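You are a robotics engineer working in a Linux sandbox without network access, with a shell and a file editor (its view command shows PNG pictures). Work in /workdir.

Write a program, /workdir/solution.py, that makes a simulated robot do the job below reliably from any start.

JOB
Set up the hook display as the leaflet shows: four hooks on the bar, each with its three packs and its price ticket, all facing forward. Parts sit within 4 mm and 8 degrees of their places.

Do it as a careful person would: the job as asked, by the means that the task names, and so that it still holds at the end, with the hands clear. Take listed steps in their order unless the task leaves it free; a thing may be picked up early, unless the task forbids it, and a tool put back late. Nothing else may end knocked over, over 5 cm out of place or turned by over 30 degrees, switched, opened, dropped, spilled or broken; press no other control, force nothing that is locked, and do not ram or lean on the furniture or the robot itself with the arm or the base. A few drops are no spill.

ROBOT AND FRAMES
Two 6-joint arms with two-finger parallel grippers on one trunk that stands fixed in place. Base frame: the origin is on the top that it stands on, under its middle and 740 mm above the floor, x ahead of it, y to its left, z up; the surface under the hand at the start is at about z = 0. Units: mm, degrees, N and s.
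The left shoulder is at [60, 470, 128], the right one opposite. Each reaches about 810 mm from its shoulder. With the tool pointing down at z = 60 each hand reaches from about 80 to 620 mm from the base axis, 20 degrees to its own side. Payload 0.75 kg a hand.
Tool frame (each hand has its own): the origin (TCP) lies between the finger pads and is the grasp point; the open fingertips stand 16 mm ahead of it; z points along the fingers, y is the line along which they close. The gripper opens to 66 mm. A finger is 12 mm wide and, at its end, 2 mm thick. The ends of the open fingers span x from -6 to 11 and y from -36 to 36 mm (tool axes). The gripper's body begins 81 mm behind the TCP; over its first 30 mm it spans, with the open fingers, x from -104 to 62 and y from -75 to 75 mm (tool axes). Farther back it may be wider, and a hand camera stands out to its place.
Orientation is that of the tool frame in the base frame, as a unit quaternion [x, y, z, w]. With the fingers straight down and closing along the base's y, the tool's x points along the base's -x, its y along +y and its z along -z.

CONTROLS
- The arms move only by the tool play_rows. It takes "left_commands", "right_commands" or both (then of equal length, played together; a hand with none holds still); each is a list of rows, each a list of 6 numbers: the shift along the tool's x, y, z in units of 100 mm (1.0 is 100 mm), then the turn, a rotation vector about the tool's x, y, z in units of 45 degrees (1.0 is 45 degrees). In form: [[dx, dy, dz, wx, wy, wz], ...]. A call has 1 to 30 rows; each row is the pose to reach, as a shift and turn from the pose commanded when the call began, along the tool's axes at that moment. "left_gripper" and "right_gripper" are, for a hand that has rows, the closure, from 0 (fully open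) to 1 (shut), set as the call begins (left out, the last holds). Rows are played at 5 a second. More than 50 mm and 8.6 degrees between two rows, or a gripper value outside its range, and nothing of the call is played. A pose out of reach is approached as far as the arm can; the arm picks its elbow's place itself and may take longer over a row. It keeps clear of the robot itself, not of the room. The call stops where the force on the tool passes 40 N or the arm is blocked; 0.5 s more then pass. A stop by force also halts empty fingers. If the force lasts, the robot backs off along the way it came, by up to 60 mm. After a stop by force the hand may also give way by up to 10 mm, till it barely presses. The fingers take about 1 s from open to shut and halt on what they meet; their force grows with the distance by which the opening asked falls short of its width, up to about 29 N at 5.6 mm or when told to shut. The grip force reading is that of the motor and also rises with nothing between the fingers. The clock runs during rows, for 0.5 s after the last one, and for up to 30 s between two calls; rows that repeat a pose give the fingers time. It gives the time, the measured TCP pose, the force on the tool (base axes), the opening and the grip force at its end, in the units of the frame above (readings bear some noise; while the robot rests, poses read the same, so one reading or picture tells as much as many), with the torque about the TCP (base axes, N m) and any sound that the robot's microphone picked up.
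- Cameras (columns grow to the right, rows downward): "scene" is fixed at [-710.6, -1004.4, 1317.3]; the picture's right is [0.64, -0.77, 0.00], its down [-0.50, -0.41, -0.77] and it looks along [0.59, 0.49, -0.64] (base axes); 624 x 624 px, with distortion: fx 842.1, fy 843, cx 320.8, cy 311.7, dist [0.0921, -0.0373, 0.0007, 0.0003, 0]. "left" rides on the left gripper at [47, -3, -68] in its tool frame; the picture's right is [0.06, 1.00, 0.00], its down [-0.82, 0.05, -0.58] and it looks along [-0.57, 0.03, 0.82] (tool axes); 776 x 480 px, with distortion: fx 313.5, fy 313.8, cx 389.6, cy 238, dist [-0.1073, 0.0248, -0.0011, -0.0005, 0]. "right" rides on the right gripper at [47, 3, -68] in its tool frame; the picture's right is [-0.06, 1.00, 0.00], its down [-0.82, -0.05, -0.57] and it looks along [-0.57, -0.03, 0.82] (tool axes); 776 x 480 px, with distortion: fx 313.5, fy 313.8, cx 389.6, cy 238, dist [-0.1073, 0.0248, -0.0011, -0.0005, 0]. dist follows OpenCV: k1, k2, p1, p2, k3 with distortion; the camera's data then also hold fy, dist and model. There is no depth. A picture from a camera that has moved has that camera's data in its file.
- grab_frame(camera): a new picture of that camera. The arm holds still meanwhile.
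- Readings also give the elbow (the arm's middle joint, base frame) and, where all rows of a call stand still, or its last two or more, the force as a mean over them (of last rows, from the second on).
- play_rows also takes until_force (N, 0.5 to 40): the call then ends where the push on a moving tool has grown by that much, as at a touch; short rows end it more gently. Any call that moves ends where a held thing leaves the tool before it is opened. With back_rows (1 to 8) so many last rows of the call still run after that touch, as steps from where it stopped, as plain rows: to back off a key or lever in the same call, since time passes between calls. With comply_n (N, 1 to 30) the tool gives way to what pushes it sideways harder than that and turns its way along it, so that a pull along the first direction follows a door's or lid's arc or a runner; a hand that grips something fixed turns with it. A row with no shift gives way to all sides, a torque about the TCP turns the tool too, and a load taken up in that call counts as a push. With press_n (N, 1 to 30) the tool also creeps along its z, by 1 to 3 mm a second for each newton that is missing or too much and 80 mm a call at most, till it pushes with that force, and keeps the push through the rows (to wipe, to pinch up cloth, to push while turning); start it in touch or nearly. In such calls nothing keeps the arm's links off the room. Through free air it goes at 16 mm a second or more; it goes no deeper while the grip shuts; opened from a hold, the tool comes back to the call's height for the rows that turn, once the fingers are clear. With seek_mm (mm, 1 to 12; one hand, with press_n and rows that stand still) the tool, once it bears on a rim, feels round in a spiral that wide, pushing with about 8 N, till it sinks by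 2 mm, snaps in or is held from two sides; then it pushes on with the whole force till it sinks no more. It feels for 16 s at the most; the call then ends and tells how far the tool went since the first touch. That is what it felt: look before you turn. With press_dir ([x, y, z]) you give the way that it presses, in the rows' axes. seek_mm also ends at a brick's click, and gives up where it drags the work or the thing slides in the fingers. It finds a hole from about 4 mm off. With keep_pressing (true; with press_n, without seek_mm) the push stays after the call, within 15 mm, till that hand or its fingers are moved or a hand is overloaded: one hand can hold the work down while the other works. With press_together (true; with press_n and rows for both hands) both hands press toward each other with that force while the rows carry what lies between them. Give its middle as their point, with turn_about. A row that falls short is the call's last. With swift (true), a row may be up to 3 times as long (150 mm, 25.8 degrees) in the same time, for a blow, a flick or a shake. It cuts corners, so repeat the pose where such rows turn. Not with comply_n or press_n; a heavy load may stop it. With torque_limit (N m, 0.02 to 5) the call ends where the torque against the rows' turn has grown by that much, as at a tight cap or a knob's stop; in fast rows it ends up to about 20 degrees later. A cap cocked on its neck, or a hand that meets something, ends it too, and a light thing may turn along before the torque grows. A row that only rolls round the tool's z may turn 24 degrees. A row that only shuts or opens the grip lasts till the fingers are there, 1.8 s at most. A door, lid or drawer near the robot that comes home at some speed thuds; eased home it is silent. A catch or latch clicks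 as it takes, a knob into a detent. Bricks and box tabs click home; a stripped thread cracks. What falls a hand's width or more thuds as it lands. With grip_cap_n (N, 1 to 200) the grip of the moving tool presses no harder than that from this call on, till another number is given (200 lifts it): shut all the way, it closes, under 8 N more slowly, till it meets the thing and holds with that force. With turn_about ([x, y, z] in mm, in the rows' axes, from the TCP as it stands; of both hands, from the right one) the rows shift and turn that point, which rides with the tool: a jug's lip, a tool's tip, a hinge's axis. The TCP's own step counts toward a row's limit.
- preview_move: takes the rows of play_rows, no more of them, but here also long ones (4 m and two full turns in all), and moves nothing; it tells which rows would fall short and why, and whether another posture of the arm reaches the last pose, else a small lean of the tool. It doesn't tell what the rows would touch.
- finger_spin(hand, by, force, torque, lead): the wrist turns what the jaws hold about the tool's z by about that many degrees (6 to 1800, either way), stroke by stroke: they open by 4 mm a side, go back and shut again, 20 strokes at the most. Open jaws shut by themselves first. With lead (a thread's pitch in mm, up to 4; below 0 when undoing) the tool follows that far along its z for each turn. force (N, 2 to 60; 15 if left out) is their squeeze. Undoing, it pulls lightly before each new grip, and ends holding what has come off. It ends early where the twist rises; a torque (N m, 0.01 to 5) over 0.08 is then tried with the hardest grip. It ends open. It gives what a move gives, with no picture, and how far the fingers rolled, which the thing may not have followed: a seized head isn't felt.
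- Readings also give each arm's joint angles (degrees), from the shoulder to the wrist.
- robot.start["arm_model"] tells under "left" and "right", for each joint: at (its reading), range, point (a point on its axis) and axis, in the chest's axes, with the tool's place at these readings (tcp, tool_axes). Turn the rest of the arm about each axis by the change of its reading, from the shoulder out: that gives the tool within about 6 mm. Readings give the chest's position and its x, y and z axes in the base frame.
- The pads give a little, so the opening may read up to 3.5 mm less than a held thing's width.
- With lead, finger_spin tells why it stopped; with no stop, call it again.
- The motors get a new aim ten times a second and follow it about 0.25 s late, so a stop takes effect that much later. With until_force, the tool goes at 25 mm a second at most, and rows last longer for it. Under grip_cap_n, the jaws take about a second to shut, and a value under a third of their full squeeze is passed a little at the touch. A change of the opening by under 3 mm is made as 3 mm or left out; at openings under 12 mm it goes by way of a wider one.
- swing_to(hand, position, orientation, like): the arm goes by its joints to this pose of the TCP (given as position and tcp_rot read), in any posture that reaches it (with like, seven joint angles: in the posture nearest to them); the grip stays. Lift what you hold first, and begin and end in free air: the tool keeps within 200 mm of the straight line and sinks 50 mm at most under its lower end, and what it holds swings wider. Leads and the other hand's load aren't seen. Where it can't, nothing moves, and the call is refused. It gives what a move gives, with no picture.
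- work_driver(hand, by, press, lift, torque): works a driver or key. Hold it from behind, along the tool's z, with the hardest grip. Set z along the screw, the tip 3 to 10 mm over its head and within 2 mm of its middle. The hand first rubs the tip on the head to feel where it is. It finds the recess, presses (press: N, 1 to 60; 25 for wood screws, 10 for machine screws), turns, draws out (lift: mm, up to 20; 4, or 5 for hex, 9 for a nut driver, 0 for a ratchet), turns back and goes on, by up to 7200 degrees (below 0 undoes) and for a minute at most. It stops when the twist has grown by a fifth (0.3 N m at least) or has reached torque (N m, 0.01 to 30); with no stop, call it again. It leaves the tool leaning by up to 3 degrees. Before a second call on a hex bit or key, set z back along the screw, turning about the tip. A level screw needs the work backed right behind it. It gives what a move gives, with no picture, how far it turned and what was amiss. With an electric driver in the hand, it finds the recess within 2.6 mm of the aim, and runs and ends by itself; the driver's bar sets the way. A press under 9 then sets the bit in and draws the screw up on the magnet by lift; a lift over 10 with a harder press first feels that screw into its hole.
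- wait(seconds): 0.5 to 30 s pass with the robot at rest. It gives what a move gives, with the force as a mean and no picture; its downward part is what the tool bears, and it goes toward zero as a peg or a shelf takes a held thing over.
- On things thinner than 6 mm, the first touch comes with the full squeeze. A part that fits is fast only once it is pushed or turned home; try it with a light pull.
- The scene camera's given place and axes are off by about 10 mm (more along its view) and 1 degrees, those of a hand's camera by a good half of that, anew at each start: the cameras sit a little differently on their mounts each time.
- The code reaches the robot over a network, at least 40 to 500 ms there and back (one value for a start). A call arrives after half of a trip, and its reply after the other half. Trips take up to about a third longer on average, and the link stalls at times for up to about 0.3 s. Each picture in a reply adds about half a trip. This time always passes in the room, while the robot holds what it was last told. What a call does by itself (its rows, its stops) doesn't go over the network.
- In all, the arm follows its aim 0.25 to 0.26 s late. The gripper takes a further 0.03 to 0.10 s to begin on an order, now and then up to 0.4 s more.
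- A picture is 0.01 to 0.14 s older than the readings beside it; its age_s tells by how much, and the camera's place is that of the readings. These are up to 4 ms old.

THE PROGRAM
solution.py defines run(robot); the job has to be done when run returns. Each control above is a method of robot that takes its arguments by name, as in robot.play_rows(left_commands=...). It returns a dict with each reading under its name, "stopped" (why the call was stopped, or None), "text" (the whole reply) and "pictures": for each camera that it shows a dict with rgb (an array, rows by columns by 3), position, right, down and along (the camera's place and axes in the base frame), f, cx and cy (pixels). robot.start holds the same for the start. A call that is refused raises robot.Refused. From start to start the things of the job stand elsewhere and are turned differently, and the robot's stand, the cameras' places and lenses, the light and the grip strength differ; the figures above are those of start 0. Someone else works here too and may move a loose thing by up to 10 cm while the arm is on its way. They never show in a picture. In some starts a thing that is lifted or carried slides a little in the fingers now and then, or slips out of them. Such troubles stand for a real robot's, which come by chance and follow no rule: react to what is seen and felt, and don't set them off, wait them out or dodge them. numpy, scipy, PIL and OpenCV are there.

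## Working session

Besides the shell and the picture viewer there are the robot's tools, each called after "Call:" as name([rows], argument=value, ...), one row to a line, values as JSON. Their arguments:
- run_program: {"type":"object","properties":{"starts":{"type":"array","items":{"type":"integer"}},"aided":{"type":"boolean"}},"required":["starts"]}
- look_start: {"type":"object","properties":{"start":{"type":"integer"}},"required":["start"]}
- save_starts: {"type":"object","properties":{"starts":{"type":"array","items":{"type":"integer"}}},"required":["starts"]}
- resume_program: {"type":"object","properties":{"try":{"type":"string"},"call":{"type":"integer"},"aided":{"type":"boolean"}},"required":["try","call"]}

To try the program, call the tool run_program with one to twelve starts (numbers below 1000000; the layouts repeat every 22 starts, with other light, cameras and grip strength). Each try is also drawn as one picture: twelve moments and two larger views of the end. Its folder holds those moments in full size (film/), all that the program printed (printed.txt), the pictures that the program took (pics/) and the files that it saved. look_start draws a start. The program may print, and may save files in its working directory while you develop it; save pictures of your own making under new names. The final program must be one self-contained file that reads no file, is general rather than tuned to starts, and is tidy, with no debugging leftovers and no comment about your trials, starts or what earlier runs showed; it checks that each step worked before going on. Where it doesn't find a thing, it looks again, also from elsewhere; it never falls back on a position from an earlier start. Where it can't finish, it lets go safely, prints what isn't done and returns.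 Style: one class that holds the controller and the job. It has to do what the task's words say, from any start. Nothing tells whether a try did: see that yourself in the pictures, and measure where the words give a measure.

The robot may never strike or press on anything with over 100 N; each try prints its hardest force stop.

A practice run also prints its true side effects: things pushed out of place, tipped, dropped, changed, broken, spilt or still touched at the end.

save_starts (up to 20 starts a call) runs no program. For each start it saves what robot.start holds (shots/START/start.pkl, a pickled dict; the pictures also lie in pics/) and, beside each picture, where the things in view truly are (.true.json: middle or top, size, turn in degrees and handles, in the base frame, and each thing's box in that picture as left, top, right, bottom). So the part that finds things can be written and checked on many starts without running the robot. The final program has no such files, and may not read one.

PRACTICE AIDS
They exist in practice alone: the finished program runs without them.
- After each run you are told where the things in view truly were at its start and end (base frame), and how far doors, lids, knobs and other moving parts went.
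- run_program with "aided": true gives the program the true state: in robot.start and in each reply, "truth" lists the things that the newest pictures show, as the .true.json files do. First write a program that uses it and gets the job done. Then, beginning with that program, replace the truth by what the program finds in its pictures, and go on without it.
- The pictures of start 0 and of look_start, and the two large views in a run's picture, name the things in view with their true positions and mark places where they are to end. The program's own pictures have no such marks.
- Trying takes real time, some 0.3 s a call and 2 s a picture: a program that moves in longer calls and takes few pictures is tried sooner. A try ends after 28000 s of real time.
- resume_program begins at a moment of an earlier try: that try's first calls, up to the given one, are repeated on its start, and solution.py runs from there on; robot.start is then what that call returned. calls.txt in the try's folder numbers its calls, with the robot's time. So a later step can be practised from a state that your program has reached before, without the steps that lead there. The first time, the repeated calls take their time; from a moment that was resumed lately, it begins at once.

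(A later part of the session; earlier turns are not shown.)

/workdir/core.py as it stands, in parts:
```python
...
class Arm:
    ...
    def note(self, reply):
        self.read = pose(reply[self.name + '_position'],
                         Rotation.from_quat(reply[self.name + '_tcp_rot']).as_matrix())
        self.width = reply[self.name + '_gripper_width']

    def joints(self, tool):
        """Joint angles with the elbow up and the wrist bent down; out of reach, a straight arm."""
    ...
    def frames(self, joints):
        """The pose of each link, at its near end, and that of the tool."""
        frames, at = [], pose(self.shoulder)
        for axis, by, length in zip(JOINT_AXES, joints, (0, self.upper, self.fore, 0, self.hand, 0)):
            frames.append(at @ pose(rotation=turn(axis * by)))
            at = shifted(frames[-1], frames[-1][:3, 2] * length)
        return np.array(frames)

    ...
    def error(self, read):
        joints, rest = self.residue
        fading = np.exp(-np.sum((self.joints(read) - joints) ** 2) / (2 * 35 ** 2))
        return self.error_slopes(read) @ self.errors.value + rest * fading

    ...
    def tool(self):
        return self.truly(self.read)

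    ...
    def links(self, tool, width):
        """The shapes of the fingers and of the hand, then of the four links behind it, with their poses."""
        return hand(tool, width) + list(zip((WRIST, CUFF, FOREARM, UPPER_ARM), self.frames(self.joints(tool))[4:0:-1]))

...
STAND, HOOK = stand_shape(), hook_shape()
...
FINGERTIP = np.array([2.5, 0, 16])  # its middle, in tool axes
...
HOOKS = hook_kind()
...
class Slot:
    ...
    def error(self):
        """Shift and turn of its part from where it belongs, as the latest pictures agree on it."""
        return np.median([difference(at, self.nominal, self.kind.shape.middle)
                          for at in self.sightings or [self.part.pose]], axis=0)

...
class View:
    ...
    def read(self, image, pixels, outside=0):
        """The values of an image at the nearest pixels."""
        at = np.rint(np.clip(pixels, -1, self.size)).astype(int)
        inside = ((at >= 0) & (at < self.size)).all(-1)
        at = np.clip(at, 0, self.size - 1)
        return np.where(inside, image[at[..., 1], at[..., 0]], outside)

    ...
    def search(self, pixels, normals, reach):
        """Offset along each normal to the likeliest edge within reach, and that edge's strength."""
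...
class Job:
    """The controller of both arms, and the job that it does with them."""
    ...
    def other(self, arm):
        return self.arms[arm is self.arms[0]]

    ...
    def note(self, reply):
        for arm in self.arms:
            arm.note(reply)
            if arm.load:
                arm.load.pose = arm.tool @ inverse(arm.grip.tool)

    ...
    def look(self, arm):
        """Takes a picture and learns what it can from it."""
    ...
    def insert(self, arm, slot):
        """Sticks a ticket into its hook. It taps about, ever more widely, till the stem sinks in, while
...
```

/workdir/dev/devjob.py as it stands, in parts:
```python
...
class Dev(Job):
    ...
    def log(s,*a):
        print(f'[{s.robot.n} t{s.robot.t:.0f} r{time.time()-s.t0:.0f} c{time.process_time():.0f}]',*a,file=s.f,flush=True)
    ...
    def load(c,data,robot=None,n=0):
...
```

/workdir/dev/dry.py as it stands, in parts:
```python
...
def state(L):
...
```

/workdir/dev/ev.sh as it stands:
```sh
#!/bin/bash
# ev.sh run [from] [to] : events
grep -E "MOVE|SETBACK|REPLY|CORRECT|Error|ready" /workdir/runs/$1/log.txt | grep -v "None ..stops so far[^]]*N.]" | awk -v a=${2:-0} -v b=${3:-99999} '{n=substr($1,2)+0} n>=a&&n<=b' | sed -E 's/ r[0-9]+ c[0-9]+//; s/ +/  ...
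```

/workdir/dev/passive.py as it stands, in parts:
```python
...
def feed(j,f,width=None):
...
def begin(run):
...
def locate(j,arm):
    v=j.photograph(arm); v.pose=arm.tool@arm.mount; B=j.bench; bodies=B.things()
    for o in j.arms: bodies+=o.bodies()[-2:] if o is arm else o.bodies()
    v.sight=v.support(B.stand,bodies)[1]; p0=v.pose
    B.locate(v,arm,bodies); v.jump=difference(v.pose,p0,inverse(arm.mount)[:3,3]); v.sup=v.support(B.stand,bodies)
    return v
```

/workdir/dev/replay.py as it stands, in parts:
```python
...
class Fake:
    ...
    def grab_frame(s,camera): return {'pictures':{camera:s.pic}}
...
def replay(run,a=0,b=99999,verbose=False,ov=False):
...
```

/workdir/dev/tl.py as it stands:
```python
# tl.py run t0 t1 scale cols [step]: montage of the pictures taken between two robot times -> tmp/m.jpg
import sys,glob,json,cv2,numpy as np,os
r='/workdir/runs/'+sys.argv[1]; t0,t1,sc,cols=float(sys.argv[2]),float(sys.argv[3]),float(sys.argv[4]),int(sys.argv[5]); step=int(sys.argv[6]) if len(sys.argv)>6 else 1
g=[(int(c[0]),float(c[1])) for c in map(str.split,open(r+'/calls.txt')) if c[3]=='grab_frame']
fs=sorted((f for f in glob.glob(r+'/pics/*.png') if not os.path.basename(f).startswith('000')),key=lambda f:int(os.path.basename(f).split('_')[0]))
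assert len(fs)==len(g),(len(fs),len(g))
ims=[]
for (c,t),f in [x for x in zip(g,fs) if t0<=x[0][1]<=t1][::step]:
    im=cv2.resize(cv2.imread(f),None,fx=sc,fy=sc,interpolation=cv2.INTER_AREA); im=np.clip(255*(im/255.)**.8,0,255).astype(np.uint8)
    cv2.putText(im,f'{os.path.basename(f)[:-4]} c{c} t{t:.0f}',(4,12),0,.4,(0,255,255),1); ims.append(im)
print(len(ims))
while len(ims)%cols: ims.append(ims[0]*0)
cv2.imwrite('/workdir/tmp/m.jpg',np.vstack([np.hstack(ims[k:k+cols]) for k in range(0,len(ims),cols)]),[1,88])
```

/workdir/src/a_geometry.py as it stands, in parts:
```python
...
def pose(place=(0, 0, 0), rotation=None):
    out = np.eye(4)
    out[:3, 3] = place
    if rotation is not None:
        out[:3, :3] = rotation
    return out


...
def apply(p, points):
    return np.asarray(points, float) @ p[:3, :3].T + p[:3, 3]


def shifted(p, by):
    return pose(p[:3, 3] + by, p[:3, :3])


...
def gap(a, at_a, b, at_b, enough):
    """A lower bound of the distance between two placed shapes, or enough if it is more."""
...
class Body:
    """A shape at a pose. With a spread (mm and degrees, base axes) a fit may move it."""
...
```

```bash
cd /workdir && sed -n 277,290p runs/052_start163/calls.txt; sed -n 318,330p runs/052_start163/calls.txt; ls runs/052_start163/; cat dev/devjob.py; dev/ev.sh 041_start207 | head -60
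```

```text
277 671.4 s grab_frame
278 673.8 s play_rows
279 679.0 s play_rows
280 679.1 s grab_frame
281 681.9 s play_rows
282 682.7 s play_rows
283 683.5 s play_rows
284 684.3 s play_rows
285 685.1 s play_rows
286 686.5 s play_rows
287 686.6 s grab_frame
288 721.4 s play_rows
289 722.6 s play_rows
290 722.6 s grab_frame
318 850.8 s grab_frame
319 852.9 s play_rows
320 858.3 s play_rows
321 858.4 s grab_frame
322 861.0 s play_rows
323 861.8 s play_rows
324 862.6 s play_rows
325 863.4 s play_rows
326 864.2 s play_rows
327 865.6 s play_rows
328 865.7 s grab_frame
329 895.1 s play_rows
330 900.2 s play_rows
calls.txt
film
film.png
pics
printed.txt
solution.py
import sys,os; sys.path.insert(0,'/workdir/dev'); sys.path.insert(0,'/workdir')
os.environ['OPENBLAS_NUM_THREADS']='1'
import core
from core import *
from cal import draw, grid
import pickle,time,io,traceback
cv2.setNumThreads(1)
np.set_printoptions(suppress=True,linewidth=220,precision=1)
CHAOS=np.random.default_rng(1); G={}; COUNT=collections.Counter(); CAP=dict(calls=1400,real=6600); T_START=time.time()
for k in [HOOKS,*PACKS.values(),*TICKETS.values()]:
    G['k'+str(k)]=k; G['s'+str(k)]=k.shape
for n,v in list(vars(core).items()):
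    if isinstance(v,Shape): G.setdefault('g'+n,v)
for n,(sh,*_) in FIXTURES.items(): G['f'+n]=sh
for n,sh in enumerate(SIDES): G['side%d'%n]=sh
for n,sh in FINGERS.items(): G['F%d'%n]=sh
IDS={id(v):k for k,v in G.items()}
class P(pickle.Pickler):
    def persistent_id(s,o): return IDS.get(id(o))
class U(pickle.Unpickler):
    def persistent_load(s,k): return G[k]
def light(v):
    if v is None: return None
    v=copy.copy(v); v.rgb=v.smooth=v.paint=v.tint=v.valid=None; v._ridges={}; return v
def rest_of(part):
    for k,rest in enumerate(part.kind.rests):
        for twin in (part.pose, part.pose @ HALF_TURN)[:2 if part.kind.colour else 1]:
            if angle(rest[2, :3], twin[2, :3]) < 4.5 and abs(rest[2, 3] - twin[2, 3]) < 8: return k
Bench.rest_of=staticmethod(rest_of)
GAINS={}
def gains_of(run):
    import json
    for n in('left','right'):
        p=json.load(open(f'/workdir/runs/{run}/pics/000_{n}.json')); p['rgb']=cv2.imread(f'/workdir/runs/{run}/pics/000_{n}.png')[...,::-1]
        GAINS[n]=View(p).white_balance()
    return GAINS
def upgrade(s):
    s.bench.middle=X*(s.bench.origin[0]-215)
    for a in s.arms:
        a.limits=np.array([[-164,164],[-81.7,78.2],[15,155.7],[-164,164],[14,115],[-164,164.]])
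        vars(a).setdefault('misses',0); vars(a).setdefault('overviews',[pose((x,a.side*y,330),pointing(a.side*h,8)) for x,y,h in ((190,210,-40),(160,90,-15),(250,330,-65))])
        vars(a).setdefault('gains',GAINS.get(a.name,1))
        vars(a).setdefault('away',getattr(s,'busy',None) is a)
    for x in s.bench.slots: vars(x).setdefault('adjustments',0); vars(x).setdefault('visited',True); vars(x).setdefault('sightings',collections.deque(maxlen=5))
    vars(s).setdefault('knocks',0); vars(s).setdefault('drags',0); s.bench.bounds=Bench(s.bench.origin,s.arms,s.dice).bounds
    for p in s.bench.parts:
        for k,v in vars(Part(p.kind,p.pose)).items(): vars(p).setdefault(k,v)
class Rob:
    """counts calls"""
    def __init__(s,r): s.r=r; s.start=r.start; s.n=0; s.last=r.start; s.t=0; s.truth=r.start.get('truth')
    def __getattr__(s,k):
        if k=='Refused': return s.r.Refused
        def f(**kw):
            if s.n>CAP['calls'] or time.time()-T_START>CAP['real']: raise SystemError('dev cap')
            rep=getattr(s.r,k)(**kw); s.n+=1; s.t=rep.get('t',s.t); s.last=rep
            if rep.get('truth'): s.truth=rep['truth']
            if s.n==3: open('keys.txt','w').write(repr({k:v for k,v in rep.items() if k not in ('pictures','truth')}))
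            extra=[l for l in rep.get('text','').split('\n') if any(w in l.lower() for w in ('sound','thud','click','heard','short','stop','fell')) and 'stops so far' not in l]
            if extra or rep.get('stopped'): open('log.txt','a').write(f'[{s.n} t{s.t:.0f}] REPLY {rep.get("stopped")} {extra}\n')
            return rep
        return f
class Dev(Job):
    def __init__(s,robot):
        Job.__init__(s,Rob(robot)); s.setup()
    def setup(s):
        s.f=open('log.txt','a'); s.t0=time.time(); os.makedirs('ov',exist_ok=True); os.makedirs('st',exist_ok=True)
    def log(s,*a):
        print(f'[{s.robot.n} t{s.robot.t:.0f} r{time.time()-s.t0:.0f} c{time.process_time():.0f}]',*a,file=s.f,flush=True)
    def state(s):
        views=[a.view for a in s.arms]
        for a in s.arms: a.view=light(a.view)
        b=io.BytesIO(); P(b).dump({k:v for k,v in vars(s).items() if k not in('robot','f','t0','pending')})
        for a,v in zip(s.arms,views): a.view=v
        return b.getvalue()
    def save(s,name): open(f'st/{name}.pkl','wb').write(s.state())
    @classmethod
    def load(c,data,robot=None,n=0):
        if isinstance(data,str) and 'runs/' in data: gains_of(data.split('/')[-3])
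        s=c.__new__(c); vars(s).update(U(io.BytesIO(open(data,'rb').read() if isinstance(data,str) else data)).load())
        s.robot=robot
        if s.bench: upgrade(s)
        if robot is not None:
            s.robot=Rob(robot); s.robot.n=n; s.setup()
        View.numbers=itertools.count(10000+n)
        return s
    def photograph(s,arm):
        st=s.state()
        v=Job.photograph(s,arm); pic=dict(s.robot.last['pictures'][arm.name])
        pic['rgb']=cv2.imencode('.png',np.ascontiguousarray(pic['rgb']))[1]
        pickle.dump((arm.name,pic,st,s.robot.last.get('truth')),open(f'st/look{s.robot.n:04d}.pkl','wb'))
        return v
    def look(s,arm):
        before=list(s.bench.parts); g=arm.grip.tool if arm.load else None; t=time.process_time(); op=s.other(arm).load and s.other(arm).load.pose
        v=Job.look(s,arm); B=s.bench
        msg=f'look {arm.name} {time.process_time()-t:.1f}s loc={int(v.located)} {difference(v.pose,v.anchor,v.pivot) if v.located else ""} unseen={B.unseen.sum():.0f}'
        if arm.load: msg+=f' inhand={difference(inverse(arm.grip.tool),inverse(g),g[:3,3])} w={arm.width}'
        o=s.other(arm)
        if o.load: msg+=f' watch={difference(o.load.pose,op,o.load.kind.point)} {o.load.seen==v.number}'
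        for p in B.parts:
            if p not in before: msg+=f'\n     + {p.kind} {p.middle} rest={B.rest_of(p)} yaw={bearing(p.pose[:3,0]):.0f}'
        for p in before:
            if p not in B.parts: msg+=f'\n     - {p.kind} {p.middle}'
        s.log(msg)
        bodies=B.things()[:4]+[p for p in B.parts if p is not arm.load]
        im=draw(v,bodies,gain=1.3)
        if arm.load:
            w=copy.copy(v); w.pose=arm.tool@arm.mount; w.riders=v.riders[:3]; im=draw(w,[arm.load],im=im)
        cv2.putText(im,str(s.robot.n),(8,24),0,.8,(0,255,255),2)
        cv2.imwrite(f'ov/{s.robot.n:04d}.jpg',im,[1,88])
        return v
    def settle(s,arm,tool,within,point=(0,0,0)):
        n=s.robot.n; m0=difference(tool,arm.tool,point)
        m=Job.settle(s,arm,tool,within,point)
        s.log(f'  settle({within}) {m0} -> {difference(tool,arm.tool,point)} in {s.robot.n-n} F={np.array(s.robot.last.get(arm.name+"_contact_force",0))}'); return m
    def carry(s,arm,way,within=None):
        m=Job.carry(s,arm,way,within)
        s.log(f'  carry to {way[-1][:3,3]} miss {m} F={np.array(s.robot.last.get(arm.name+"_contact_force",0))}'); return m
    def lower(s,arm,at,rise):
        m=Job.lower(s,arm,at,rise)
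        s.log(f'  lower to {at[:3,3]} +{rise} miss {s.align(arm,at@pose(Z*rise))} F={np.array(s.robot.last.get(arm.name+"_contact_force",0))}'); return m
    def correct(s,slot):
        s.log('CORRECT',slot.name,slot.error()); p=slot.part; Job.correct(s,slot)
        s.log('  CORRECTED',slot.name,slot.filled and slot.error(),s.true_of(p))
    drops={}
    def follow(s,arm,path,touching=False):
        k=arm.load and arm.load.kind.name
        if k and len(path)>9 and s.drops.get(k,0)>0 and not s.other(arm).load and CHAOS.random()<s.odds and getattr(s,'going',0):
            n=CHAOS.integers(2,len(path)); s.drops[k]-=1; Job.follow(s,arm,path[:n],True)
            s.log('INJECTED DROP MOVE',arm.load.kind,arm.load.middle-s.bench.origin)
            for g in (0,1): s.note(s.robot.play_rows(**{arm.name+'_commands':[[0]*6]*2,arm.name+'_gripper':g}))
            s.check_load(arm); path=path[n:]
        Job.follow(s,arm,path,touching)
    def go(s,arm,goal):
        s.going=1
        try: Job.go(s,arm,goal)
        finally: s.going=0
    def take_bearings(s,arm):
        s.log('BEARINGS ready',arm.name,arm.misses); Job.take_bearings(s,arm)
    def shed(s,arm):
        s.log('SHED MOVE',arm.name,arm.load.kind); Job.shed(s,arm)
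    def finish(s):
        Job.finish(s)
        for x in s.bench.slots: s.log('FINAL',x.name,x.filled and x.error(),x.done)
    def next_move(s,slots):
        t=time.process_time(); m=Job.next_move(s,slots)
        if m is None:
            s.log('NO MOVE for',[x.name for x in slots],'missing',list(map(str,s.bench.missing()))); COUNT['nomove']+=1
            if COUNT['nomove']>8: raise SystemError('dev cap')
        else:
            st=m.stations[0]
            s.log(f'MOVE {m.arm.name} {m.part.kind} {m.part.middle} -> {st.slot.name if st.slot else st.way[-1][:3,3]}{" HANDOVER" if st.taking else ""} cost {m.cost:.1f} approach {m.grip.tool[:3,2].round(1)} closing {m.grip.tool[:3,1].round(1)} plan {time.process_time()-t:.1f}s')
        return m
    def take(s,arm,part,grip):
        Job.take(s,arm,part,grip); s.log('  took',part.kind,'w',arm.width); s.save(f'{s.robot.n:04d}')
    def put(s,arm,station):
        p=arm.load; Job.put(s,arm,station)
        if station.taking: return
        s.log('  PUT',p.kind,p.middle,'err',difference(p.pose,p.slot.nominal if p.slot else station.way[-1],p.shape.middle),'seen',p.seen==arm.view.number,s.true_of(p))
    def true_of(s,p):
        T=s.robot.last.get('truth')
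        if not T: return ''
        t=min(T,key=lambda t:np.linalg.norm(t['centre']-p.middle)); return f"| true {t['name']} {t['centre']} yaw {t['yaw']} tilt {t.get('tilt')}"
    def advance(s):
        s.save(f'{s.robot.n:04d}')
        try: return Job.advance(s)
        except Setback as e:
            s.log('SETBACK',e); COUNT[str(e)]+='slipped' not in str(e)
            if COUNT[str(e)]>4 or sum(COUNT.values())>12: raise SystemError('dev cap')
            raise
    def get_ready(s):
        ok=Job.get_ready(s); s.log('ready',ok,s.bench and s.bench.origin,[difference(a.mount,a.stated_mount) for a in s.arms]); return ok
def drop_at(j,x,y,z,yaws=(0,),tilt=0):
    arm=next(a for a in j.arms if a.load); room=Room(j.bench.obstacles())
    for yaw in yaws:
        q=arm.reach(pose(j.bench.origin+(x,y,z),turn(Z*yaw)@turn(Y*tilt))@arm.grip.tool)
        if q is not None and room.clear(arm.laden(q),5): break
    else: raise SystemError('no pose')
    j.travel(arm,q); j.log('INJECTED DROP MOVE',arm.load.middle-j.bench.origin)
    for g in (0.3,1): j.note(j.robot.play_rows(**{arm.name+'_commands':[[0]*6]*4,arm.name+'_gripper':g}))
    name=arm.load.kind.colour+' price'
    try: j.check_load(arm)
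    except Setback as e: j.log('SETBACK',e)
    T=j.robot.grab_frame(camera=arm.name)['truth']; j.log('DROPPED MOVE',[(t['centre'],t['yaw'],t.get('tilt')) for t in T if name in t['name']])
[10 t22] ready True [436 -25 -0. ] [array([-3.3, -6.1, 10, -0.5, -0.4, -0.1]), array([13 , -1.8, -4.9, -0.1, -0.2, 0.1])]
[10 t22] BEARINGS ready right inf
[38 t150] MOVE left red pack [303 94 66] -> [231 69 101] cost 0.5 a [0.3 0. -1. ] c [0. 1. 0.] plan 33s
[55 t212] MOVE left blue pack [397 -98 61] -> [181 -130 91] cost 4.8 a [0. 0.7 -0.7] c [-1. -0. -0.] plan 3.3s
[72 t249] MOVE right hook [506 -82 23] -> [152 -224 30 ] cost 8.4 a [0. -0.2 -1. ] c [0.7 -0.7 0.1] plan 4.5s
[85 t290] SETBACK a hook does not show clearly
[90 t309] MOVE right hook [507 -83 22] -> [179 -239 30 ] cost 7.8 a [-0. -0.2 -1. ] c [0.6 -0.8 0.1] plan 30s
[120 t413] MOVE right hook [131 -254 23 ] -> hook 4 cost 2.0 a [0.1 0. -1. ] c [0. 1. 0.] plan 0.5s
[131 t435] SETBACK a hook does not show clearly
[137 t458] MOVE right hook [124 -257 16] -> hook 4 cost 2.0 a [0.1 0. -1. ] c [0. 1. 0.] plan 0.5s
[143 t470] SETBACK a hook is not where it was
[145 t478] MOVE left hook [427 508 22] -> hook 1 cost 2.9 a [0.2 0. -1. ] c [-0. -1. -0.] plan 1.0s
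[169 t530] MOVE left hook [671 198 22] -> hook 2 cost 3.5 a [0. -0.5 -0.9] c [1. 0. 0.] plan 1.3s
[196 t584] CORRECT hook 2 [-0.4 1.4 -1.6 -0.2 -1.6 -0.3]
[208 t603] CORRECTED hook 2 [0.4 -0.6 -1.6 -0.2 -1.2 -0.4] | true display hook [385, 30, 197] yaw -90 tilt 1
[208 t603] MOVE left hook [606 490 16] -> [66 141 31] cost 3.8 a [0.1 0. -1. ] c [-0. -1. -0.] plan 1.5s
[229 t645] MOVE right hook [81 95 14] -> hook 4 cost 2.7 a [0.2 0. -1. ] c [0. 1. 0.] plan 0.4s
[256 t702] MOVE right hook [127 -264 16 ] -> [121 88 15 ] cost 5.7 a [0. -1. -0.] c [-1. -0. -0.] plan 13s
[274 t750] MOVE left hook [80 118 13] -> [201 21 225] HANDOVER cost 3.8 a [0. -0.9 0.5] c [0. -0.5 -0.9] plan 8.0s
[304 t826] MOVE right hook [184 -18 250] -> [55 136 31] cost 4.7 a [0.5 0. -0.9] c [0. 1. 0.] plan 0.7s
[313 t851] MOVE right hook [80 94 13] -> hook 3 cost 3.7 a [0.3 0. -0.9] c [0. 1. 0.] plan 0.4s
[336 t898] MOVE right red pack [245 -548 66] -> red pack 1 cost 0.3 a [0.3 0. -1. ] c [-0. -1. -0.] plan 0.6s
[359 t946] MOVE right yellow pack [229 -313 57] -> yellow pack 1 cost 0.5 a [0.3 0. -1. ] c [-0. -1. -0.] plan 0.7s
[368 t967] REPLY stopped in row 6 (right hand): the held thing left the tool
[370 t972] SETBACK a yellow pack slipped out of the right hand
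[376 t984] MOVE right yellow pack [240 -301 57] -> yellow pack 1 cost 0.5 a [0.3 0. -1. ] c [-0. -1. -0.] plan 0.8s
[394 t1023] MOVE right blue pack [183 -132 61] -> blue pack 1 cost 0.6 a [0.5 0. -0.9] c [-0. -1. -0.] plan 0.7s
[413 t1064] MOVE left green pack [222 209 50] -> green pack 1 cost 1.1 a [0.3 0. -1. ] c [-0. -1. -0.] plan 0.5s
[440 t1117] MOVE left blue pack [578 393 61] -> blue pack 2 cost 0.5 a [0.3 0. -1. ] c [-0. -1. -0.] plan 0.5s
[460 t1162] MOVE right red pack [229 71 65 ] -> red pack 2 cost 1.1 a [0.3 0. -1. ] c [-0. -1. -0.] plan 0.7s
[484 t1214] MOVE right yellow pack [173 -28 56] -> yellow pack 2 cost 0.5 a [0.3 0. -1. ] c [-0. -1. -0.] plan 0.4s
[504 t1256] CORRECT red pack 2 [2.2 -0.4 -1.8 0.1 -0.4 -0.1]
[507 t1262] CORRECTED red pack 2 [1.8 -0.6 -1.8 0. -0.4 -0. ] | true lint sheet pack [383, -60, 132] yaw -90 tilt 0
[507 t1262] MOVE right green pack [370 -528 52] -> [131 -105 71] cost 1.5 a [0.3 0. -1. ] c [0. 1. 0.] plan 0.6s
[524 t1302] MOVE left green pack [131 -103 51 ] -> green pack 2 cost 1.4 a [0.3 0. -1. ] c [0. 1. 0.] plan 0.7s
[545 t1351] MOVE left blue pack [284 287 61 ] -> blue pack 3 cost 0.5 a [0.3 0. -1. ] c [-0. -1. -0.] plan 0.4s
[556 t1377] REPLY stopped in row 9 (left hand): the held thing left the tool
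[558 t1381] SETBACK a blue pack slipped out of the left hand
[564 t1390] MOVE left red pack [61 268 67] -> red pack 3 cost 1.5 a [0.7 0. -0.7] c [-0. -1. -0.] plan 1.7s
[589 t1443] CORRECT red pack 3 [-2.2 -0.9 -3.1 0. -0.1 0.2]
[601 t1464] CORRECTED red pack 3 [-0.6 -0.4 -2.7 -0.1 -0.2 0.3] | true lint sheet pack [354, -60, 132] yaw -90 tilt 0
[601 t1464] MOVE right green pack [222 -388 53] -> [231 -80 71] cost 1.7 a [0. 0. -1.] c [0. 1. 0.] plan 2.0s
[619 t1511] MOVE left green pack [230 -79 51] -> green pack 3 cost 1.1 a [0.3 0. -1. ] c [-0. -1. -0.] plan 0.8s
[640 t1557] MOVE left yellow pack [231 378 57] -> [231 94 81] cost 1.1 a [0.3 0. -1. ] c [0. 1. 0.] plan 1.8s
[658 t1600] MOVE right yellow pack [230 93 56] -> yellow pack 3 cost 1.2 a [0.3 0. -1. ] c [-0. -1. -0.] plan 1.2s
[682 t1650] CORRECT yellow pack 2 [4.1 -0.8 -2.7 0.4 -0.2 0.3]
[696 t1676] CORRECTED yellow pack 2 [0.5 -0.5 -2.2 -0.3 -0.1 -0.1] | true display hook [384, -150, 196] yaw -90 tilt 2
[696 t1676] MOVE left blue pack [178 285 22] -> [256 294 91] cost 3.7 a [0. 0.9 -0.5] c [1. 0. 0.] plan 2.1s
[715 t1721] MOVE left blue pack [256 294 60] -> blue pack 3 cost 0.6 a [0.3 0. -1. ] c [-0. -1. -0.] plan 0.4s
[735 t1761] MOVE right yellow ticket [468 -343 26] -> yellow ticket cost 1.5 a [0. 0.2 -1. ] c [1. 0. 0.] plan 0.4s
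[768 t1822] MOVE right red ticket [473 -439 27 ] -> red ticket cost 2.1 a [0. 0.3 -0.9] c [1. 0. 0.] plan 0.4s
[798 t1880] MOVE right green ticket [417 -438 26] -> [211 -24 193] HANDOVER cost 2.3 a [0. 0.8 -0.6] c [1. 0. 0.] plan 2.1s
[823 t1938] MOVE left green ticket [213 -23 199] -> green ticket cost 0.4 a [0. -0.3 -0.9] c [1. 0. 0.] plan 0.0s
[863 t2016] MOVE right blue ticket [416 -342 26] -> [197 -7.5 206] HANDOVER cost 2.1 a [0. 0.6 -0.8] c [1. 0. 0.] plan 1.7s
[875 t2048] REPLY stopped in row 20 (right hand): the held thing left the tool
[877 t2052] SETBACK a blue ticket slipped out of the right hand
[885 t2069] MOVE left blue ticket [43 73 1.5] -> [114 100 1.5] cost 6.6 a [-1. 0.3 0. ] c [-0. -0. -1.] plan 16s
[904 t2125] MOVE right blue ticket [106 94 1.5] -> [208 4.9 212] HANDOVER cost 4.9 a [-1. 0. 0.] c [0. 0. 1.] plan 1.2s
[934 t2185] MOVE left blue ticket [202 8. 217] -> blue ticket cost 0.6 a [-0. -0.6 -0.8] c [-1. -0. 0.] plan 0.0s
```

```bash
cd /workdir && python dev/tl.py 052_start163 130 560 0.32 6
```

```text
55
```

View /workdir/tmp/m.jpg

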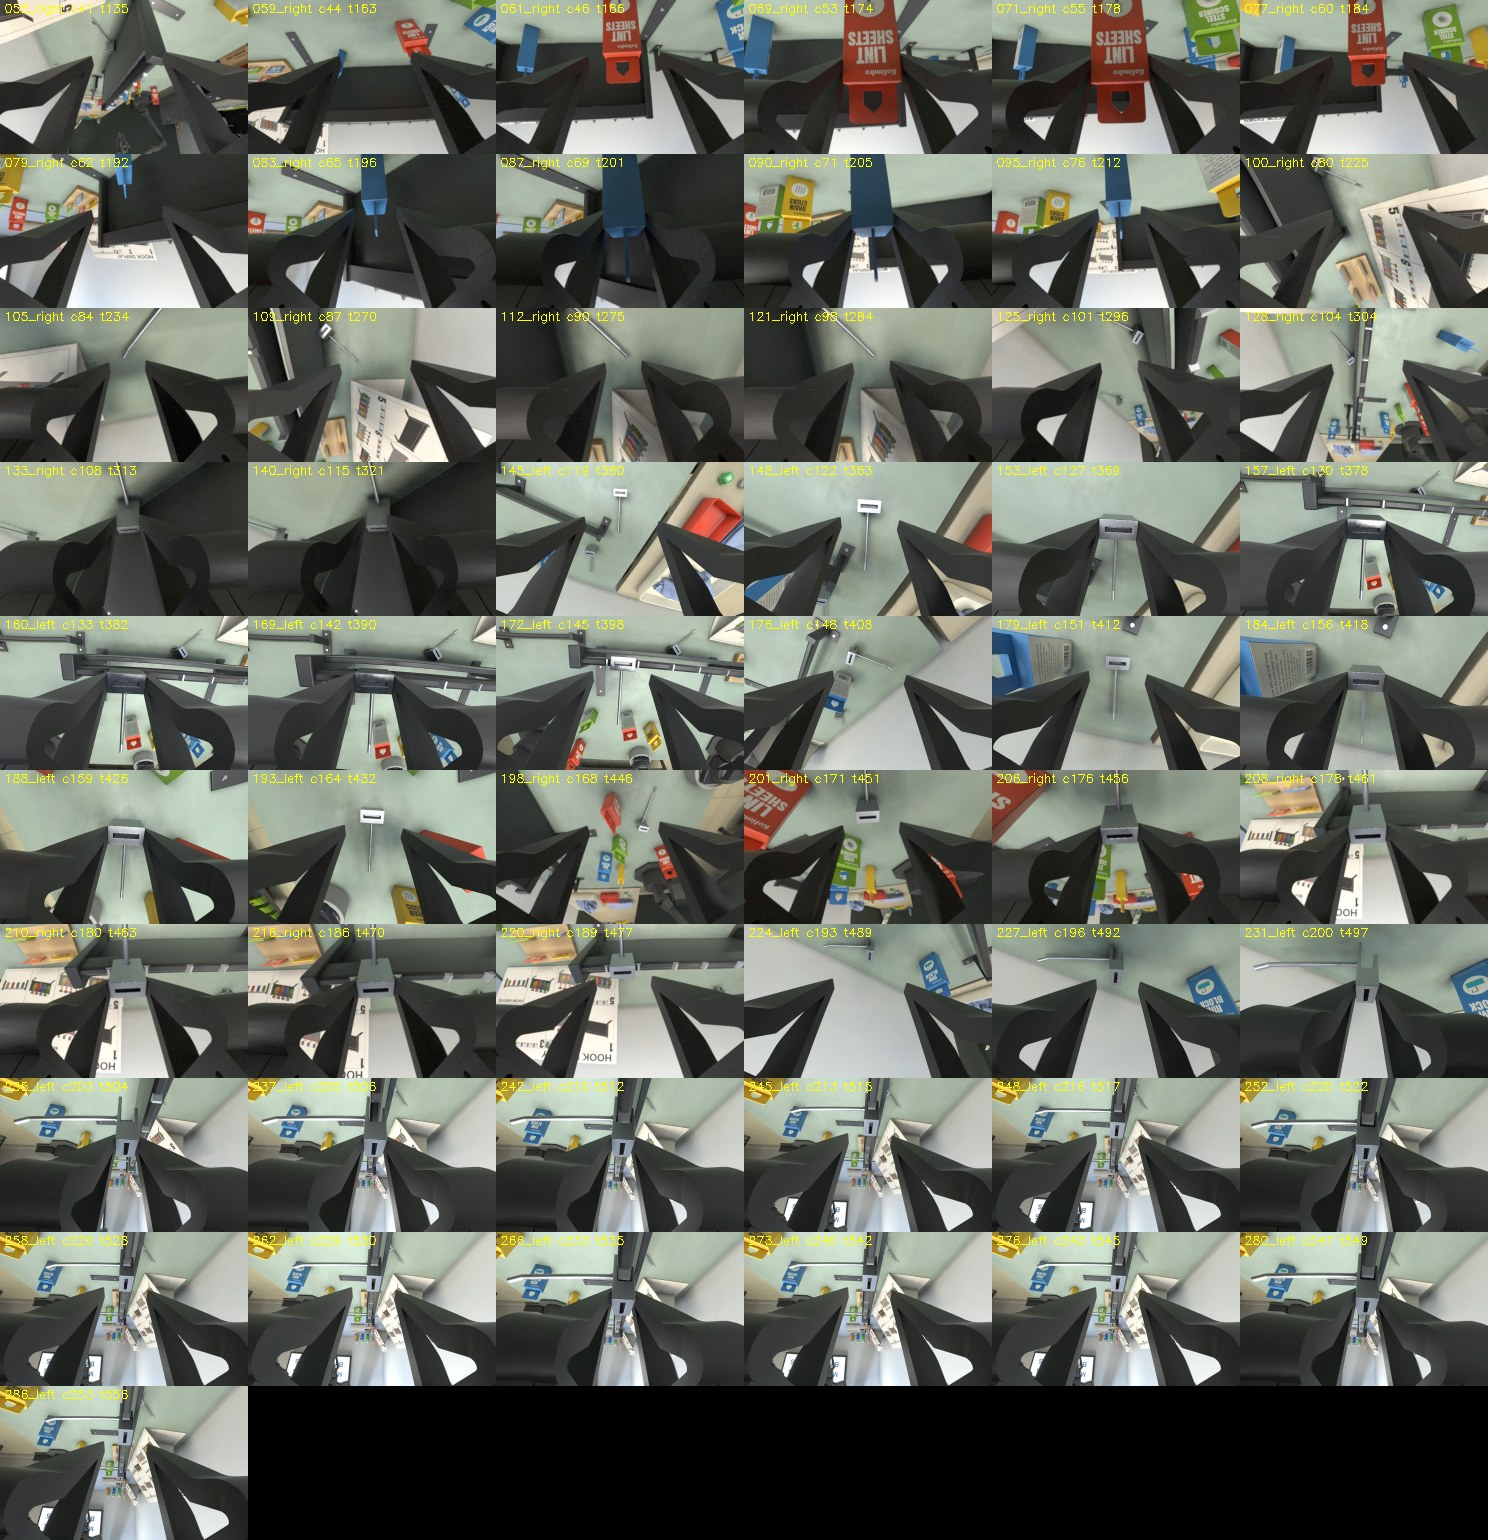

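```bash
cd /workdir && cp solution.py old/solution_v10.py && cat > solution.py <<'E'
import pickle
def run(robot):
    s=robot.start
    print({k:v for k,v in s.items() if k.startswith('right')})
    out=[s]
    for c in ('right','scene','left'):
        r=robot.grab_frame(camera=c); out.append(r)
        print(c,[(t['centre'],t['yaw'],t.get('tilt')) for t in r['truth'] if 'hook' in t['name'] and t['centre'][2]<100])
    pickle.dump(out,open('out.pkl','wb'))
E
```

```text
(no output)
```

Call:
resume_program(try="052_start163", call=284, aided=true)

```text
start 163: the program ran to its end; ended at 685 s after 3 calls; force stops 0; side effects: none; picture: runs/054_start163/film.png
truly, at the start (base frame, mm): display hook middle [608.0, 502.0, 23.0], turned 105.0 degrees; green price ticket middle [412.0, -428.0, 27.0], turned -90.0 degrees; scourer pack middle [363.0, -513.0, 52.0], turned -156.0 degrees; scourer pack middle [221.0, 221.0, 52.0], turned -54.0 degrees; scourer pack middle [224.0, -376.0, 52.0], turned 79.0 degrees; display hook middle [426.0, 516.0, 23.0], turned 113.0 degrees; blue price ticket middle [412.0, -332.0, 27.0], turned -90.0 degrees; rim block pack middle [577.0, 404.0, 62.0], turned 7.0 degrees; rim block pack middle [392.0, -88.0, 62.0], turned 140.0 degrees; rim block pack middle [285.0, 296.0, 62.0], turned -27.0 degrees; display hook middle [668.0, 208.0, 23.0], turned 33.0 degrees; red price ticket middle [468.0, -428.0, 27.0], turned -90.0 degrees; lint sheet pack middle [245.0, -536.0, 67.0], turned 167.0 degrees; lint sheet pack middle [62.0, 278.0, 67.0], turned 23.0 degrees; lint sheet pack middle [302.0, 105.0, 67.0], turned -81.0 degrees; yellow price ticket middle [468.0, -332.0, 27.0], turned -90.0 degrees
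truly, at the end (base frame, mm): display hook middle [385.0, -150.0, 197.0], turned -90.0 degrees; green price ticket middle [412.0, -428.0, 27.0], turned -90.0 degrees; scourer pack middle [363.0, -513.0, 52.0], turned -156.0 degrees; scourer pack middle [221.0, 221.0, 52.0], turned -54.0 degrees; scourer pack middle [224.0, -376.0, 52.0], turned 79.0 degrees; display hook middle [385.0, 120.0, 198.0], turned -90.0 degrees; blue price ticket middle [412.0, -332.0, 27.0], turned -90.0 degrees; rim block pack middle [577.0, 404.0, 62.0], turned 7.0 degrees; rim block pack middle [177.0, -145.0, 62.0], turned 167.0 degrees; rim block pack middle [285.0, 296.0, 62.0], turned -27.0 degrees; display hook middle [385.0, 31.0, 198.0], turned -90.0 degrees; red price ticket middle [468.0, -428.0, 27.0], turned -90.0 degrees; lint sheet pack middle [245.0, -536.0, 67.0], turned 167.0 degrees; lint sheet pack middle [62.0, 278.0, 67.0], turned 23.0 degrees; lint sheet pack middle [227.0, 80.0, 67.0], turned -71.0 degrees; display hook middle [507.0, -74.0, 16.0], turned 44.0 degrees
{'right_position': [506.3, -73.1, 15.9], 'right_tcp_rot': [0.738, -0.594, -0.284, -0.149], 'right_contact_force': [2.5, 0.7, -1.0], 'right_wrist_torque': [-0.05, 0.03, 0.07], 'right_gripper_width': 26.7, 'right_gripper_force': 0.0, 'right_joint angles': [30.0, 55.3, 0.0, 49.2, 38.7, 74.6, -82.7], 'right_elbow': [303.0, -330.1, 250.1], "right joints allow a turn about the tool's z of": [250.0, -90.0]}
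right [([507.0, -74.0, 16.0], 44.0, 9)]
scene [([507.0, -74.0, 16.0], 44.0, 9)]
left [([507.0, -74.0, 16.0], 44.0, 9)]
```

```bash
cd /workdir && cp old/solution_v10.py solution.py; ls runs/054_start163/pics; python - <<'E'
import pickle,cv2,numpy as np
o=pickle.load(open('/workdir/runs/054_start163/out.pkl','rb'))
print(o[0]['text'])
for t in o[1]['truth']:
    if 'hook' in t['name']: print(t)
a=o[1]['pictures']['right']['rgb'][...,::-1]; b=o[2]['pictures']['scene']['rgb'][...,::-1]
a=np.clip(255*(a/255.)**.55,0,255).astype(np.uint8)
b=cv2.resize(b[100:450,200:550],(700,700),interpolation=cv2.INTER_CUBIC)
im=np.zeros((700,1476,3),np.uint8); im[:480,:776]=a; im[:,776:]=np.clip(255*(b/255.)**.7,0,255)
cv2.imwrite('/workdir/tmp/m.jpg',im)
E
```

```text
323_right.json
323_right.png
324_scene.json
324_scene.png
325_left.json
325_left.png
t: 684.3
left_position: [259.6, 479.2, 331.3]
left_tcp_rot: [-0.001, 0.996, 0.001, 0.087]
left_contact_force: [2.4, 0.4, 2.2]
left_wrist_torque: [0.01, -0.03, -0.03]
left_gripper_width: 38.7
left_gripper_force: 0.1
left_joint angles: [-3.1, -32.7, 0.0, 100.1, 0.4, 102.6, -2.9]
left_elbow: [-51.8, 464.0, 413.0]
right_position: [506.3, -73.1, 15.9]
right_tcp_rot: [0.738, -0.594, -0.284, -0.149]
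right_contact_force: [2.5, 0.7, -1.0]
right_wrist_torque: [-0.05, 0.03, 0.07]
right_gripper_width: 26.7
right_gripper_force: 0.0
right_joint angles: [30.0, 55.3, 0.0, 49.2, 38.7, 74.6, -82.7]
right_elbow: [303.0, -330.1, 250.1]
right joints allow a turn about the tool's z of: [250.0, -90.0]
the right forearm leant on something, up to 5 N
chest position: [-0.0, 0.1, 127.9]
chest axes: [[1.0, 0.0, 0.0], [0.0, 1.0, 0.0], [0.0, 0.0, 1.0]]
{'name': 'display hook', 'centre': [385.0, -150.0, 197.0], 'size': [30.0, 117.0, 46.0], 'yaw': -90.0, 'tilt': 2, 'foot_top_z': [172.0, 221.0]}
{'name': 'display hook', 'centre': [385.0, 120.0, 198.0], 'size': [30.0, 117.0, 46.0], 'yaw': -90.0, 'tilt': 0, 'foot_top_z': [175.0, 221.0]}
{'name': 'display hook', 'centre': [385.0, 31.0, 198.0], 'size': [30.0, 117.0, 46.0], 'yaw': -90.0, 'tilt': 0, 'foot_top_z': [175.0, 221.0]}
{'name': 'display hook', 'centre': [507.0, -74.0, 16.0], 'size': [30.0, 117.0, 46.0], 'yaw': 44.0, 'tilt': 9, 'foot_top_z': [-16.0, 48.0]}
```

View /workdir/tmp/m.jpg

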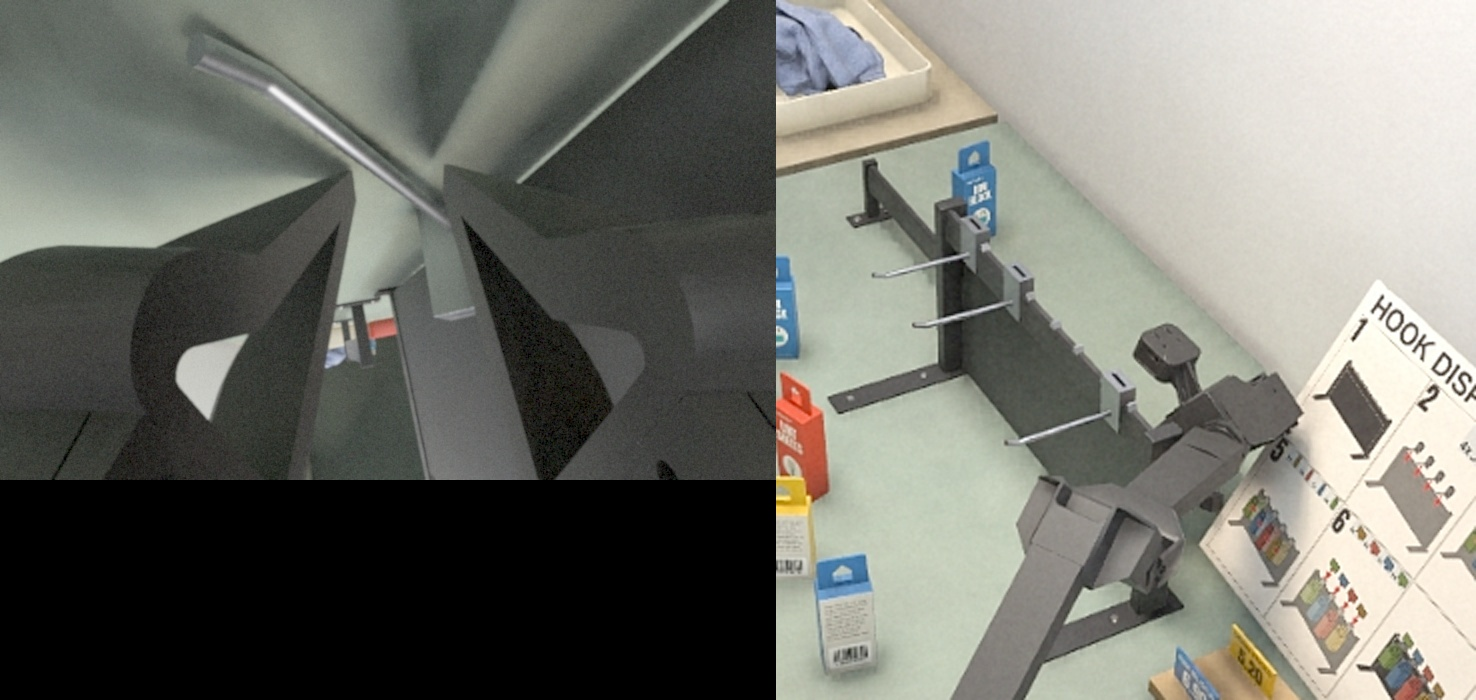

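```bash
cd /workdir && grep -l "leant" runs/*/*.txt | head; sed -n '/^class Room/,/^def /p' src/a_geometry.py; cat > tmp/p163.py <<'E'
import sys; sys.path.insert(0,'/workdir/dev')
from passive import *
run='052_start163'
j,P=begin(run)
for c,t,f in P[:14]: j.look(feed(j,f,66))
for c,t,f in P[14:]:
    if c>280: break
    arm=feed(j,f); j.other(arm).read=j.other(arm).frames(j.other(arm).parked)[5]; v=locate(j,arm)
    if arm.name=='right': print(c,arm.width,v.located,v.sight,v.jump)
d=Dev.__new__(Dev); vars(d).update(vars(j)); open('tmp/p163.pkl','wb').write(d.state())
E
time python tmp/p163.py
```

```text
class Room:
    """The table and some bodies on it, as things to keep clear of."""

    def __init__(self, bodies, allowance=0):
        self.allowance = allowance  # how much of the margin in the shapes of an arm's links may be used up
        self.bodies = [(body.shape, body.pose, body) for body in bodies]
        corners = [apply(body.pose, body.shape.corners) for body in bodies]
        self.low = np.reshape([c.min(0) for c in corners], (-1, 3))
        self.high = np.reshape([c.max(0) for c in corners], (-1, 3))

    def gaps(self, placed, enough):
        """Yields (distance, body) for all that is nearer than enough; None stands for the table."""
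        for shape, at in placed:
            corners = apply(at, shape.corners)
            low, high = corners.min(0), corners.max(0)
            height = 4 * low[2] + 6 if shape.may_graze else low[2]
            if height < enough:
                yield height, None
            for k in np.flatnonzero(((low - enough < self.high) & (high + enough > self.low)).all(1)):
                grazing = shape.may_graze and self.bodies[k][0].may_graze and low[2] < 22
                distance = gap(shape, shifted(at, Z * 6) if grazing else at, *self.bodies[k][:2], enough)
                distance += self.allowance * (not shape.may_graze)
                if distance < enough:
                    yield distance, self.bodies[k][2]

    def clearance(self, placed, enough):
        return min((distance for distance, _ in self.gaps(placed, enough)), default=enough)

    def clear(self, placed, needed):
        return next(self.gaps(placed, needed), None) is None
origin [436.4 -25.    0. ] [array([-2.6,  0.5,  2.6, -0.2,  0.1, -0.1]), array([-5. , -1.3, -0.2,  0.4,  0.4,  0.1])]
46 66 True 606 [ 1.6 -0.3  0.2  0.  -0.3 -0.1]
53 43 True 397 [ 0.8  1.7 -0.8 -0.  -0.1 -0. ]
55 43 False 384 [0. 0. 0. 0. 0. 0.]
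60 66 True 460 [-0.   0.4  0.5 -0.2 -0.1 -0.3]
62 66 True 544 [-1.5 -0.8 -0.2  0.1 -0.1 -0. ]
65 38 True 539 [ 1.8  0.5  0.5  0.  -0.1 -0.4]
69 25 True 387 [-1.8  1.  -1.1 -0.3  0.2  0.3]
71 25 False 395 [0. 0. 0. 0. 0. 0.]
76 38 True 344 [ 1.6 -1.2  0.   0.1 -0.1 -0.2]
80 66 True 248 [-0.2 -1.3 -0.  -0.2  0.4 -0. ]
84 16 False 0 [0. 0. 0. 0. 0. 0.]
87 66 True 223 [-1.3  0.2  3.   0.1 -0.3  0.3]
90 16 False 80 [0. 0. 0. 0. 0. 0.]
98 16 True 80 [ 0.2 -0.  -0.6 -0.1 -0.1 -0.3]
101 45 True 257 [ 1.6 -1.2  1.   0.1  0.5  0.1]
104 66 True 825 [-1.8  0.7 -0.5  0.  -0.5 -0. ]
108 45 False 238 [0. 0. 0. 0. 0. 0.]
115 38 True 175 [ 0.2  0.6 -1.8 -0.1 -0.1  0.2]
168 66 True 118 [-1.3  0.   0.6 -0.1  0.   0.3]
171 52 False 11 [0. 0. 0. 0. 0. 0.]
176 29 False 31 [0. 0. 0. 0. 0. 0.]
178 29 True 740 [ 0.3  0.1 -0.7  0.1 -0.1  0. ]
180 29 True 1027 [-0.1  0.6  0.  -0.1  0.  -0.1]
186 29 True 771 [-0.1 -0.7  0.2  0.1  0.  -0. ]
189 52 True 1012 [ 0.3  0.6 -0.5 -0.1  0.   0. ]
258 52 True 272 [ 1.  -1.1 -0.8  0.1  0.2 -0.1]
260 52 True 192 [-0.4 -1.6  0.4  0.4 -0.1 -0.2]
271 52 False 0 [0. 0. 0. 0. 0. 0.]
273 52 True 462 [ 0.5 -2.3  0.9  0.3 -0.1 -0.1]
277 66 True 869 [-0.4 -0.  -0.6  0.1  0.   0. ]
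280 25 True 308 [ 0.2  0.  -0.3  0.  -0.3  0.1]
real	1m12.728s
user	1m8.225s
sys	0m3.241s
```

```bash
cd /workdir && cat > tmp/q163.py <<'E'
import sys; sys.path.insert(0,'/workdir/dev')
from passive import *
d=Dev.load('tmp/p163.pkl'); j=Job.__new__(Job); vars(j).update(vars(d)); j.robot=replay.Fake()
o=pickle.load(open('/workdir/runs/054_start163/out.pkl','rb'))
arm=j.arms[1]; arm.note(o[0]); B=j.bench
print('errors',arm.errors.value); print('doubt',np.sqrt(np.diag(arm.errors.doubt)))
print('L errors',j.arms[0].errors.value)
print('angles',arm.angles,'true',arm.joints(arm.tool)); print('err',arm.error(arm.read)); print('tool',arm.tool[:3,3], apply(arm.tool,FINGERTIP))
names='f f hand wrist cuff fore upper'.split()
def show(links,body,tag): print(tag,{n:round(float(gap(*l,body.shape,body.pose,40)),1) for n,l in zip(names,links)})
show(arm.links(arm.tool,26),B.stand,'model')
show(arm.links(arm.tool,26),B.fixtures['leaflet'],'leaflet')
T=Body(STAND,pose((435,-15,0)))
show(arm.links(arm.read,26),T,'read vs true stand')
show(arm.links(shifted(arm.tool,T.pose[:3,3]-B.origin),26),T,'true tool vs true stand')
print(B.fixtures['leaflet'].pose, B.leeway)
for p in B.parts:
    if p.kind is HOOKS: print(p.middle)
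j.robot.pic=o[1]['pictures']['right']; v=locate(j,arm); print(v.located,v.jump)
E
python tmp/q163.py; grep -h "ready True" runs/0[34]*/log.txt | cut -c1-60 | wc -l; python - <<'E'
import re,glob,numpy as np
out=[]
for f in sorted(glob.glob('/workdir/runs/0[34]*/log.txt')):
    m=re.search(r'ready True \[([^\]]*)\]',open(f).read(600))
    if m:
        x,y,_=map(float,m[1].split()); out.append((x-(round((x-35)/50)*50+35),y-(round((y-35)/50)*50+35)))
out=np.array(out); print(out.round(0).tolist()); print(out.mean(0),out.std(0))
E
```

```text
errors [ -0.6   0.3  -0.1   1.9   2.4   0.6  -0.1   0.    0.1   1.3   0.2  -1.3  -0.1   0.3   0.    9.4 -11.2  -1.3   0.2  -0.3  -0.1]
doubt [0.3 0.2 0.4 0.  0.1 0.6 0.1 0.3 0.2 0.2 0.2 0.5 0.  0.  0.6 0.6 0.4 0.8 0.1 0.1 0.3]
L errors [ 1.2  0.2  0.  -3.8  2.6 -2.1 -0.  -0.3  0.1  1.1 -0.1  1.2  0.1  0.2 -0.1  9.4 -6.5  0.9 -0.2  0.1  0.1]
angles [ 30.   66.6  37.9  38.8  74.6 -82.7] true [ 27.8  67.2  36.5  40.2  78.4 -83. ]
err [  5.6 -16.3   4.9   0.8   2.6   0. ]
tool [511.9 -89.4  20.8] [507.7 -82.3   6.9]
model {'f': 40.0, 'hand': 3.5, 'wrist': 40.0, 'cuff': -2.6, 'fore': 6.1, 'upper': 40.0}
leaflet {'f': 24.6, 'hand': -7.2, 'wrist': -6.5, 'cuff': 15.0, 'fore': 40.0, 'upper': 40.0}
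read vs true stand {'f': 40.0, 'hand': -2.4, 'wrist': 40.0, 'cuff': -7.4, 'fore': -1.1, 'upper': 40.0}
true tool vs true stand {'f': 40.0, 'hand': 3.5, 'wrist': 40.0, 'cuff': -2.7, 'fore': 7.6, 'upper': 40.0}
[[   1.     0.1   -0.   510.9]
 [  -0.1    1.    -0.  -391.9]
 [   0.     0.     1.     0.3]
 [   0.     0.     0.     1. ]] {'rail': array([1.6, 2. , 0.5, 0.1, 0.1, 0.8]), 'rack': array([1.1, 1.2, 0.5, 0.1, 0.1, 0.8]), 'leaflet': array([1.4, 2.1, 0.5, 0.1, 0.1, 0.6])}
[424.3 508.6  22.8]
[610.8 495.   24.4]
[671.4 195.3  22.5]
[507.9 -82.5  22.6]
True [ 0.1 -0.1 -0.9 -0.2 -0.1  0. ]
73
[[10.0, 7.0], [2.0, -8.0], [2.0, 9.0], [-4.0, -3.0], [6.0, 4.0], [1.0, -11.0], [3.0, 2.0], [-10.0, -10.0], [3.0, 7.0], [-12.0, 13.0], [-0.0, -2.0], [4.0, 4.0], [-3.0, -8.0], [10.0, 7.0], [4.0, 6.0], [0.0, -8.0], [1.0, -2.0], [-5.0, -2.0], [2.0, 4.0], [3.0, -4.0], [-1.0, 5.0], [1.0, -7.0], [7.0, -5.0], [-2.0, -1.0], [1.0, -8.0], [1.0, -11.0], [1.0, -7.0], [-3.0, -8.0], [2.0, -10.0], [1.0, -8.0], [1.0, -7.0], [3.0, 3.0], [1.0, -7.0], [-4.0, -8.0], [1.0, -7.0], [1.0, -8.0], [3.0, -3.0], [2.0, 9.0], [-4.0, -2.0], [6.0, 5.0], [1.0, -10.0], [3.0, 1.0], [-10.0, -10.0], [3.0, 7.0], [0.0, -8.0], [-0.0, -2.0], [3.0, 3.0], [-10.0, -10.0], [3.0, 7.0], [3.0, 7.0], [10.0, 7.0], [4.0, 5.0], [1.0, -8.0], [0.0, -2.0], [2.0, 8.0], [4.0, 2.0], [2.0, -4.0], [-9.0, -10.0], [3.0, 7.0], [-2.0, 4.0], [7.0, -6.0], [3.0, -4.0], [-4.0, -3.0], [6.0, 5.0], [1.0, -10.0], [3.0, 2.0], [1.0, -7.0], [-0.0, -2.0], [3.0, 4.0], [-2.0, -1.0], [-2.0, -4.0], [-3.0, -8.0], [1.0, -7.0]]
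[ 0.85753425 -1.74931507] [4.28530198 6.37306239]
```

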